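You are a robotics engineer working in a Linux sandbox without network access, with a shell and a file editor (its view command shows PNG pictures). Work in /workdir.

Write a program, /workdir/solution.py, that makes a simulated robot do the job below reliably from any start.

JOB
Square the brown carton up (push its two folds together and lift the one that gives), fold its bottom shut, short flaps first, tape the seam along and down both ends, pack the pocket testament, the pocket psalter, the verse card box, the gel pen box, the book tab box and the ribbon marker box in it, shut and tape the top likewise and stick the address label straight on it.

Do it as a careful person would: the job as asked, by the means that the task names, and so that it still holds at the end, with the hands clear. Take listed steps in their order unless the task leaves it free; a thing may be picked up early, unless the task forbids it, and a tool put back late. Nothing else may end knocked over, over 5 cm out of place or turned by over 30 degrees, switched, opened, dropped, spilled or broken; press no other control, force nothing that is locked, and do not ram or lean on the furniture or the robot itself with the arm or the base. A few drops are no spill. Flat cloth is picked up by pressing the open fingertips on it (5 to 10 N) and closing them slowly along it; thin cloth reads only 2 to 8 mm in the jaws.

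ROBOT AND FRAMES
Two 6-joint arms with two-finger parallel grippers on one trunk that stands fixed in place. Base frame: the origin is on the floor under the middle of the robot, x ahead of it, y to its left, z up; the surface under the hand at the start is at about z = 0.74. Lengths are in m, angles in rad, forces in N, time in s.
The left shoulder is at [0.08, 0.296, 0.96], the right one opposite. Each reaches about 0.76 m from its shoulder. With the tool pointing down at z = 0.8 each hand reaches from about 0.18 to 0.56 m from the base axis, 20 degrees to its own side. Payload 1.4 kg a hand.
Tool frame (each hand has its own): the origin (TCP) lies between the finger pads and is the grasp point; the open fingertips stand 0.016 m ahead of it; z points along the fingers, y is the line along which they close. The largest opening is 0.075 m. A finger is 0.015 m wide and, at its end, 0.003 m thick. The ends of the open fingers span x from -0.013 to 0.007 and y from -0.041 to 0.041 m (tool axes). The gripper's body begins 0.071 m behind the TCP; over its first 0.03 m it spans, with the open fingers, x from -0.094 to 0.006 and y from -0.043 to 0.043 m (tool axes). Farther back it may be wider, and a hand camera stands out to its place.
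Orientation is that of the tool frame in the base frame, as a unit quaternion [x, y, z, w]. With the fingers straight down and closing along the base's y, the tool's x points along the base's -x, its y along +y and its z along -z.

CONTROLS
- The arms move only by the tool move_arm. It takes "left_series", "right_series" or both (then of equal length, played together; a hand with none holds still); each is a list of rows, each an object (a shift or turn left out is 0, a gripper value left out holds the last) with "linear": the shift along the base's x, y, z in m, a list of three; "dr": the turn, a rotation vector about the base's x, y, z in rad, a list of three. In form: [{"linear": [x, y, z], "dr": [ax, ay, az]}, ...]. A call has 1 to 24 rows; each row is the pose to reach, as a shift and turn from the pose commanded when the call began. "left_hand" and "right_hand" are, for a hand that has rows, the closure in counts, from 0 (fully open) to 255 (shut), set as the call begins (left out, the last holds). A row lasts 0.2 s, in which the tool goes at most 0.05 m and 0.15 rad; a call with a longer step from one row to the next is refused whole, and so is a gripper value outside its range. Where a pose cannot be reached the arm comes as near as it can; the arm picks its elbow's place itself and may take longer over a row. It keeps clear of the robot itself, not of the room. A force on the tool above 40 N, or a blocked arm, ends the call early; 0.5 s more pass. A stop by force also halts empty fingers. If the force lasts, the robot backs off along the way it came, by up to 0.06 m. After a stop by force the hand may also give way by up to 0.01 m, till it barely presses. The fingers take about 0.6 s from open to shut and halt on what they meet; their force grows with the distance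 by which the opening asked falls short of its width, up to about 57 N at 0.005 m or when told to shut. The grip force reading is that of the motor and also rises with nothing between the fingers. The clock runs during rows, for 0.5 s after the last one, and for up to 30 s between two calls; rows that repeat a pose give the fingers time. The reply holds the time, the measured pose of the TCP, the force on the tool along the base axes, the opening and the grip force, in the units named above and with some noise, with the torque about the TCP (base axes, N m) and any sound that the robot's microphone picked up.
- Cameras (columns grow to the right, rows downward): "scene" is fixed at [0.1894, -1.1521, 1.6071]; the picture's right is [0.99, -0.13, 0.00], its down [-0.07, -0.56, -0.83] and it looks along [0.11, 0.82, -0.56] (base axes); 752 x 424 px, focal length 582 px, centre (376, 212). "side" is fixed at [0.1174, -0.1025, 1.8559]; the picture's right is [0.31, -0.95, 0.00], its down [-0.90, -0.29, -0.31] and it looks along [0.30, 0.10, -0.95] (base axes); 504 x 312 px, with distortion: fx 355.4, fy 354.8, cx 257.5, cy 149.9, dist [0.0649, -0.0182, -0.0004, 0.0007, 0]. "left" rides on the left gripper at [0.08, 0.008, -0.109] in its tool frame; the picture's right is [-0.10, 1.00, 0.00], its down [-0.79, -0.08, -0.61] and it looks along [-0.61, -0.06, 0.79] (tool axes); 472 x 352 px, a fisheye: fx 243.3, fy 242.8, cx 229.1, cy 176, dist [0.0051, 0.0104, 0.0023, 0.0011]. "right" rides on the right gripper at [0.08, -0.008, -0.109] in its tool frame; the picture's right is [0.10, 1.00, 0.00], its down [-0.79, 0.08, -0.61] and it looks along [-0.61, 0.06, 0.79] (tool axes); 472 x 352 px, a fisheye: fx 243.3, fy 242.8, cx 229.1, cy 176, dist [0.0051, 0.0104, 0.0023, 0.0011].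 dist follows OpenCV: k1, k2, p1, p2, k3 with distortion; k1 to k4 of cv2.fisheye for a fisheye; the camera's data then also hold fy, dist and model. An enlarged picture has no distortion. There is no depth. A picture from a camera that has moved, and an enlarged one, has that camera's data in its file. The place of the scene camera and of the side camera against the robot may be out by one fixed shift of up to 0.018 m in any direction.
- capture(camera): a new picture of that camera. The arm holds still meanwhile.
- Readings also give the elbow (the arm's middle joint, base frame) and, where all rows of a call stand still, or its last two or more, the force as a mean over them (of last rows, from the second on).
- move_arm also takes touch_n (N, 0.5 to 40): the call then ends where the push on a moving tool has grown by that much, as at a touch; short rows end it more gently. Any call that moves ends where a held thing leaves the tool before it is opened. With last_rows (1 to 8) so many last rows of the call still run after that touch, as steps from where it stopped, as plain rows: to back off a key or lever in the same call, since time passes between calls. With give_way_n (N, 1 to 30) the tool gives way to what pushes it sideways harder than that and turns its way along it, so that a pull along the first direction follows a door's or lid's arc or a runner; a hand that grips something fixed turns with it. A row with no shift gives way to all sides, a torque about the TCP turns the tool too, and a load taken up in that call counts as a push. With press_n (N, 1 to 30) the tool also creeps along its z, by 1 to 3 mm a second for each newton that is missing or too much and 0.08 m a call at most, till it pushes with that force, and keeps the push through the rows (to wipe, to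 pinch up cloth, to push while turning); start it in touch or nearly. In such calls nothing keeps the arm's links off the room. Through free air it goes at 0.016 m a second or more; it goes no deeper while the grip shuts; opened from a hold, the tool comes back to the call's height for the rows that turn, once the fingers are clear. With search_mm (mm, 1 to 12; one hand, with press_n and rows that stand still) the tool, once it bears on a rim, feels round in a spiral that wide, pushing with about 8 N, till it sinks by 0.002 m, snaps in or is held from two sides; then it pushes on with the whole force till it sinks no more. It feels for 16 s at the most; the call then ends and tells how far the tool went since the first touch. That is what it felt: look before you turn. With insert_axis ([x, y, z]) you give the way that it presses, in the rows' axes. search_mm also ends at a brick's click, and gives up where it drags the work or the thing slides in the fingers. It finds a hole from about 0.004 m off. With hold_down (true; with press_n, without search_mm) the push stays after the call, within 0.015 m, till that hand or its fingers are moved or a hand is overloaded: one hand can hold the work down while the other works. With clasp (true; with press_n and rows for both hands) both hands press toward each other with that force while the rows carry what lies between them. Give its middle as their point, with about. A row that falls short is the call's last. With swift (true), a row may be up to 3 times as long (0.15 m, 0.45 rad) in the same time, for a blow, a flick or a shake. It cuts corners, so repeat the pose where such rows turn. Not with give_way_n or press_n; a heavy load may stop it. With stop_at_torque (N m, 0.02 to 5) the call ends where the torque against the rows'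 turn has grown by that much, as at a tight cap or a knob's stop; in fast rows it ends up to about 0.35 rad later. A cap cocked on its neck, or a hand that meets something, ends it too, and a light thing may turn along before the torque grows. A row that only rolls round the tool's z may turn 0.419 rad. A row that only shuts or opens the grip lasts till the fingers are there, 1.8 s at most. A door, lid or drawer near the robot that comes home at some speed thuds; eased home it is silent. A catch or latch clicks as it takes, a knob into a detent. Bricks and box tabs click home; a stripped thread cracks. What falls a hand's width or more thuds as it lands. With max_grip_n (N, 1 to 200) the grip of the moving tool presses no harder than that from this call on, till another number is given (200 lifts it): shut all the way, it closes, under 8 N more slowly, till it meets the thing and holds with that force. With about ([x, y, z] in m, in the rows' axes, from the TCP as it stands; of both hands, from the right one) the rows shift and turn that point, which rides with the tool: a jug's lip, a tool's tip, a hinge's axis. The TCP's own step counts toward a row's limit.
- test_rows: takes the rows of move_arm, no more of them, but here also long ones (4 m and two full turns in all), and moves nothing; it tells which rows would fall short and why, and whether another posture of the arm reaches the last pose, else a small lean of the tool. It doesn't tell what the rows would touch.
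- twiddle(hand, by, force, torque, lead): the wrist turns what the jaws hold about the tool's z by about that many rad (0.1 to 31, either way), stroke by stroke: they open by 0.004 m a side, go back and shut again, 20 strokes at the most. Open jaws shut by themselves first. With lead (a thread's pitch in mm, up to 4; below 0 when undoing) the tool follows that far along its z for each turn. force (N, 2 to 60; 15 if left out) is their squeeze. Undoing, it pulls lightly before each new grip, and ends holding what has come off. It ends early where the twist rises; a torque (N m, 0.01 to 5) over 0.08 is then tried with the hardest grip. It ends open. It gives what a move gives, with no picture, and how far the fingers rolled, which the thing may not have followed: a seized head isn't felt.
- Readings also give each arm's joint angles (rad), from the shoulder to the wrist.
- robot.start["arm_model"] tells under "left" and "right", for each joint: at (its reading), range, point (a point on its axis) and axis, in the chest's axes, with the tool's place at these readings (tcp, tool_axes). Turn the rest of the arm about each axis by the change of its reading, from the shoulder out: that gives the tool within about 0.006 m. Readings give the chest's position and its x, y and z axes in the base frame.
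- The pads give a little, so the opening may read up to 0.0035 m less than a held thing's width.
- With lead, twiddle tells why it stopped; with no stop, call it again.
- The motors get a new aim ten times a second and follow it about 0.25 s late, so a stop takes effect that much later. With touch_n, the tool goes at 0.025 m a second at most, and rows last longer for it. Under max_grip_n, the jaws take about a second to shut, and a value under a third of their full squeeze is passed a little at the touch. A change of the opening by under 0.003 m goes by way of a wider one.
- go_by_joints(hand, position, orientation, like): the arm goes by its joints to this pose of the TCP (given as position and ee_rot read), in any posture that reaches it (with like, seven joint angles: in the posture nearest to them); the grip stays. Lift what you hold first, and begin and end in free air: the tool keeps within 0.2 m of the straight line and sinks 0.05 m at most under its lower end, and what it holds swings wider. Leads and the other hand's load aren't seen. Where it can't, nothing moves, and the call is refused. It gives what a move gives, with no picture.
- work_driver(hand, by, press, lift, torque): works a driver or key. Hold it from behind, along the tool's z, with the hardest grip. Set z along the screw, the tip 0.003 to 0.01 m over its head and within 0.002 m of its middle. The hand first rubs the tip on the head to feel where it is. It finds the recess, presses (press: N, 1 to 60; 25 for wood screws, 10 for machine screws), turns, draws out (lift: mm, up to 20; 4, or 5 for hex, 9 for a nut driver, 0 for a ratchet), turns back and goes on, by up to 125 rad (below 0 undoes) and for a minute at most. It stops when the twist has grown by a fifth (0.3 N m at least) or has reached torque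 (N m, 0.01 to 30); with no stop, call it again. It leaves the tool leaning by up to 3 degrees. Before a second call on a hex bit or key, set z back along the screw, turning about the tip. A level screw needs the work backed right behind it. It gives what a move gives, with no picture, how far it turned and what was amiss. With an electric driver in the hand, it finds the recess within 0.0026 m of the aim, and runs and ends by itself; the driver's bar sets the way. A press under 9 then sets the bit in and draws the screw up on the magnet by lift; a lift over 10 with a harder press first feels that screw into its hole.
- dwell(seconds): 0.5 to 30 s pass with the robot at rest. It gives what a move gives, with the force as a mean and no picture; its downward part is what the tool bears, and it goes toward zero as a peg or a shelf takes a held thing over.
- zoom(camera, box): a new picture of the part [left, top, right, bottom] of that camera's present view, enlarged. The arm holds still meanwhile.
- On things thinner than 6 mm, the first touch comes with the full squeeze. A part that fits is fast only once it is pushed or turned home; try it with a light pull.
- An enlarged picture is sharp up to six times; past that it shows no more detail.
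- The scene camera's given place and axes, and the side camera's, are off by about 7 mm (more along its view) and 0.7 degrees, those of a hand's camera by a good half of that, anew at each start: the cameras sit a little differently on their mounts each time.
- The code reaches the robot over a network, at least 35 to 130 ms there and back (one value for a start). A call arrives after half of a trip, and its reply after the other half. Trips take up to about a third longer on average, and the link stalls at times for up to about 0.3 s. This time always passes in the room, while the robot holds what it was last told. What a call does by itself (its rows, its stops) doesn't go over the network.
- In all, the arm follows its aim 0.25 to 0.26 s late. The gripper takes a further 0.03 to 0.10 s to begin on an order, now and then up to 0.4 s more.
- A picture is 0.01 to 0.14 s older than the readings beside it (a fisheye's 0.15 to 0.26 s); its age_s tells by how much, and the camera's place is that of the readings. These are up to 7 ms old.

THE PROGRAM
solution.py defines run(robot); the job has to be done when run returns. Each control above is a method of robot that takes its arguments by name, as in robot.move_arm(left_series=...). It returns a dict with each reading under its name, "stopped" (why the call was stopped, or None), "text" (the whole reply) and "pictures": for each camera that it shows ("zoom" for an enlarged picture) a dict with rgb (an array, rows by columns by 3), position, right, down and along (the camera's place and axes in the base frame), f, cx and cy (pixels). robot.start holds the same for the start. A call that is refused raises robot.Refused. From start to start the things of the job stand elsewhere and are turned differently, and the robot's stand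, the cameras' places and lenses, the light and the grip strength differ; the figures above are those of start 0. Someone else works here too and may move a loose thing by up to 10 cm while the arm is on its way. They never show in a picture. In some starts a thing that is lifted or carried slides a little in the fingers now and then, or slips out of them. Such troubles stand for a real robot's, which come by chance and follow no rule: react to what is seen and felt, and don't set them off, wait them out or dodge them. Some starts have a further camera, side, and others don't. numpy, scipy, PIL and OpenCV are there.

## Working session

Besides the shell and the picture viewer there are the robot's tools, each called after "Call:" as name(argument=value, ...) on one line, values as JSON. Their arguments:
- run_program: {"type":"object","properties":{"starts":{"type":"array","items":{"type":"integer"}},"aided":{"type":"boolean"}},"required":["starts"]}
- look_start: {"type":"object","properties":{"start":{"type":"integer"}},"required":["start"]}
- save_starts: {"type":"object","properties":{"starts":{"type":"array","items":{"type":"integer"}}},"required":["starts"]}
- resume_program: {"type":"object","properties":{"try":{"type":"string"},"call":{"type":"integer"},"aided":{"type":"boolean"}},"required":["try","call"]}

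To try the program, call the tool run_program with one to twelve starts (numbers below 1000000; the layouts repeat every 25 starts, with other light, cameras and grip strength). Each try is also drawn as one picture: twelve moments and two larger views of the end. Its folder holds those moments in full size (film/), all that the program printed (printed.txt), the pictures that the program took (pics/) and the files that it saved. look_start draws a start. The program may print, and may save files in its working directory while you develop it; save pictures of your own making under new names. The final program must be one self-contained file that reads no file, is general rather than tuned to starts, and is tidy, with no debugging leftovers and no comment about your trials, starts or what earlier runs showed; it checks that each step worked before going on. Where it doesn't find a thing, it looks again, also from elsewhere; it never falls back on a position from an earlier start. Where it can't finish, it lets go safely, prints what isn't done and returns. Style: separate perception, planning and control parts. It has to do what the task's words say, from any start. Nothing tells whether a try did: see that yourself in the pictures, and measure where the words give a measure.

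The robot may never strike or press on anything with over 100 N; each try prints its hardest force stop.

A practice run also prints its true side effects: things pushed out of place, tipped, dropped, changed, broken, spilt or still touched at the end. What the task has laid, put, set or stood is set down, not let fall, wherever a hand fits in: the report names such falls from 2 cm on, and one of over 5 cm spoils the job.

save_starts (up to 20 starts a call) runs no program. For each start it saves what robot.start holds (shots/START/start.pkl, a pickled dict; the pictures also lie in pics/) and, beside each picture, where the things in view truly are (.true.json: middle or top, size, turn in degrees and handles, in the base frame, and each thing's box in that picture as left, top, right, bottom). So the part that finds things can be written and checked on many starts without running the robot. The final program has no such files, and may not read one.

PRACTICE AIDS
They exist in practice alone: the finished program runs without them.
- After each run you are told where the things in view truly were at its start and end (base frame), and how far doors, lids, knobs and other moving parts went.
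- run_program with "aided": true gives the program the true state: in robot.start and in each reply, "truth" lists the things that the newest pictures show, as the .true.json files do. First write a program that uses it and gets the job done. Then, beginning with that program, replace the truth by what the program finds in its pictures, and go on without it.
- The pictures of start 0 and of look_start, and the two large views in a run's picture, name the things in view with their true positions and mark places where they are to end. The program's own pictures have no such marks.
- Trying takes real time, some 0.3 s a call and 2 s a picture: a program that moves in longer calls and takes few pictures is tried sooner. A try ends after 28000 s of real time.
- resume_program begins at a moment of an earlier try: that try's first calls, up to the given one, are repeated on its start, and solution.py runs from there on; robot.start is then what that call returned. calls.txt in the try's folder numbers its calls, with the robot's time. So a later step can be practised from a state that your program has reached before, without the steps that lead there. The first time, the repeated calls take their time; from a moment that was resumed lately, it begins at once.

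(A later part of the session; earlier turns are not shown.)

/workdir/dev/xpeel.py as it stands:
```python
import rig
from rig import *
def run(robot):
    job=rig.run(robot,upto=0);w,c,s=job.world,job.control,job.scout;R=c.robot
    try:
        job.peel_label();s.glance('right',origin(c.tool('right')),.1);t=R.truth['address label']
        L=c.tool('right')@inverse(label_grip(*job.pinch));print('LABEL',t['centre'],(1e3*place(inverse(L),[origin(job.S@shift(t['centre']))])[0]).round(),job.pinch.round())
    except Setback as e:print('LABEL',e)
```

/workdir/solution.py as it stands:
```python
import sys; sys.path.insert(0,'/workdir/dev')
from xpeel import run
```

```bash
cd /workdir && tools/build solution.py && cp solution.py dev/solution_final.py; diff dev/solution_109.py solution.py; cmp solution.py dev/sol.py && echo "same as the module just tested"; grep -h LABEL runs/110_start*/*.txt | cut -c1-120; grep -n "^import\|^from" solution.py; grep -niE "truth|open\(|imwrite|pickle|/workdir|start [0-9]|earlier run|TODO" solution.py; awk 'length>120' solution.py; (cd /tmp && python3 -c "
import importlib.util as u;s=u.spec_from_file_location('solution','/workdir/solution.py');m=u.module_from_spec(s);s.loader.exec_module(m);print(m.run)"); LIM=-0.3 timeout 200 tools/dryall 13 4 15 1
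```

```text
2168c2168
<     def build(pitch, yaw):
---
>     def build(pitch, yaw, run_up):
2172,2173c2172,2173
<         return {"hover": Move(pinch(-0.04, 0.04), opening={"right": 0.031}),
<                 "enter": Move(pinch([-0.04, 0], 0), 0.01, 2, **work),
---
>         return {"hover": Move(pinch(-run_up, 0.04), opening={"right": 0.031}),
>                 "enter": Move(pinch([-run_up, 0], 0), 0.01, 2, **work),
2179c2179,2180
<     plans = (planner.tune(build, pitch=(30, 25, 48), yaw=(0, *yaws)) for yaws in ((-40, 0), (0, 40)))
---
>     plans = (planner.tune(build, pitch=(30, 25, 48), yaw=(0, *yaws), run_up=(0.04, 0.023, 0.04))
>              for yaws in ((-40, 0), (0, 40)))
same as the module just tested
LABEL [0.311, -0.391, 0.919] [ 4.  7. -2.] [31.  0.  0.]
LABEL [0.323, -0.426, 0.913] [ 7.  2. -7.] [-14.   0.   0.]
LABEL [0.322, -0.386, 0.904] [23. 16.  1.] [31.  0.  0.]
LABEL [0.377, -0.428, 0.917] [ 3.  4. -8.] [0. 0. 0.]
LABEL [0.314, -0.385, 0.913] [10. 14. -0.] [31.  0.  0.]
LABEL [0.33, -0.391, 0.917] [ -3.   6. -10.] [0. 0. 0.]
LABEL [0.32, -0.38, 0.918] [-0.  6. -5.] [23.  0.  0.]
LABEL [0.32, -0.423, 0.919] [-0.  6. -7.] [-14.   0.   0.]
8:from collections import Counter, namedtuple
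9:from contextlib import contextmanager, suppress
10:from copy import copy
11:from dataclasses import dataclass, field, replace
12:from functools import partial
13:from itertools import islice
15:import cv2
16:import numpy as np
17:from scipy.optimize import least_squares
18:from scipy.spatial.transform import Rotation
1428:def place_to_open(world):
1452:    start, goal, (left, right) = world.carton.ground, place_to_open(world), world.arms.values()
2512:            with self.watching(Carton(place_to_open(world), wall=23)):
<function run at 0x7fc9e543d440>
1 [0.411 0.121] lower60 BABAAB
4 [0.387 0.07 ] lower60 lower110 label3.out:r.joint=-4.62 ABABAB
13 [0.395 0.111] lower35 label3.out:r.joint=-4.13 ABABAB
15 [0.37  0.144] label3.out:r.joint=-4.87 ABABAB
```

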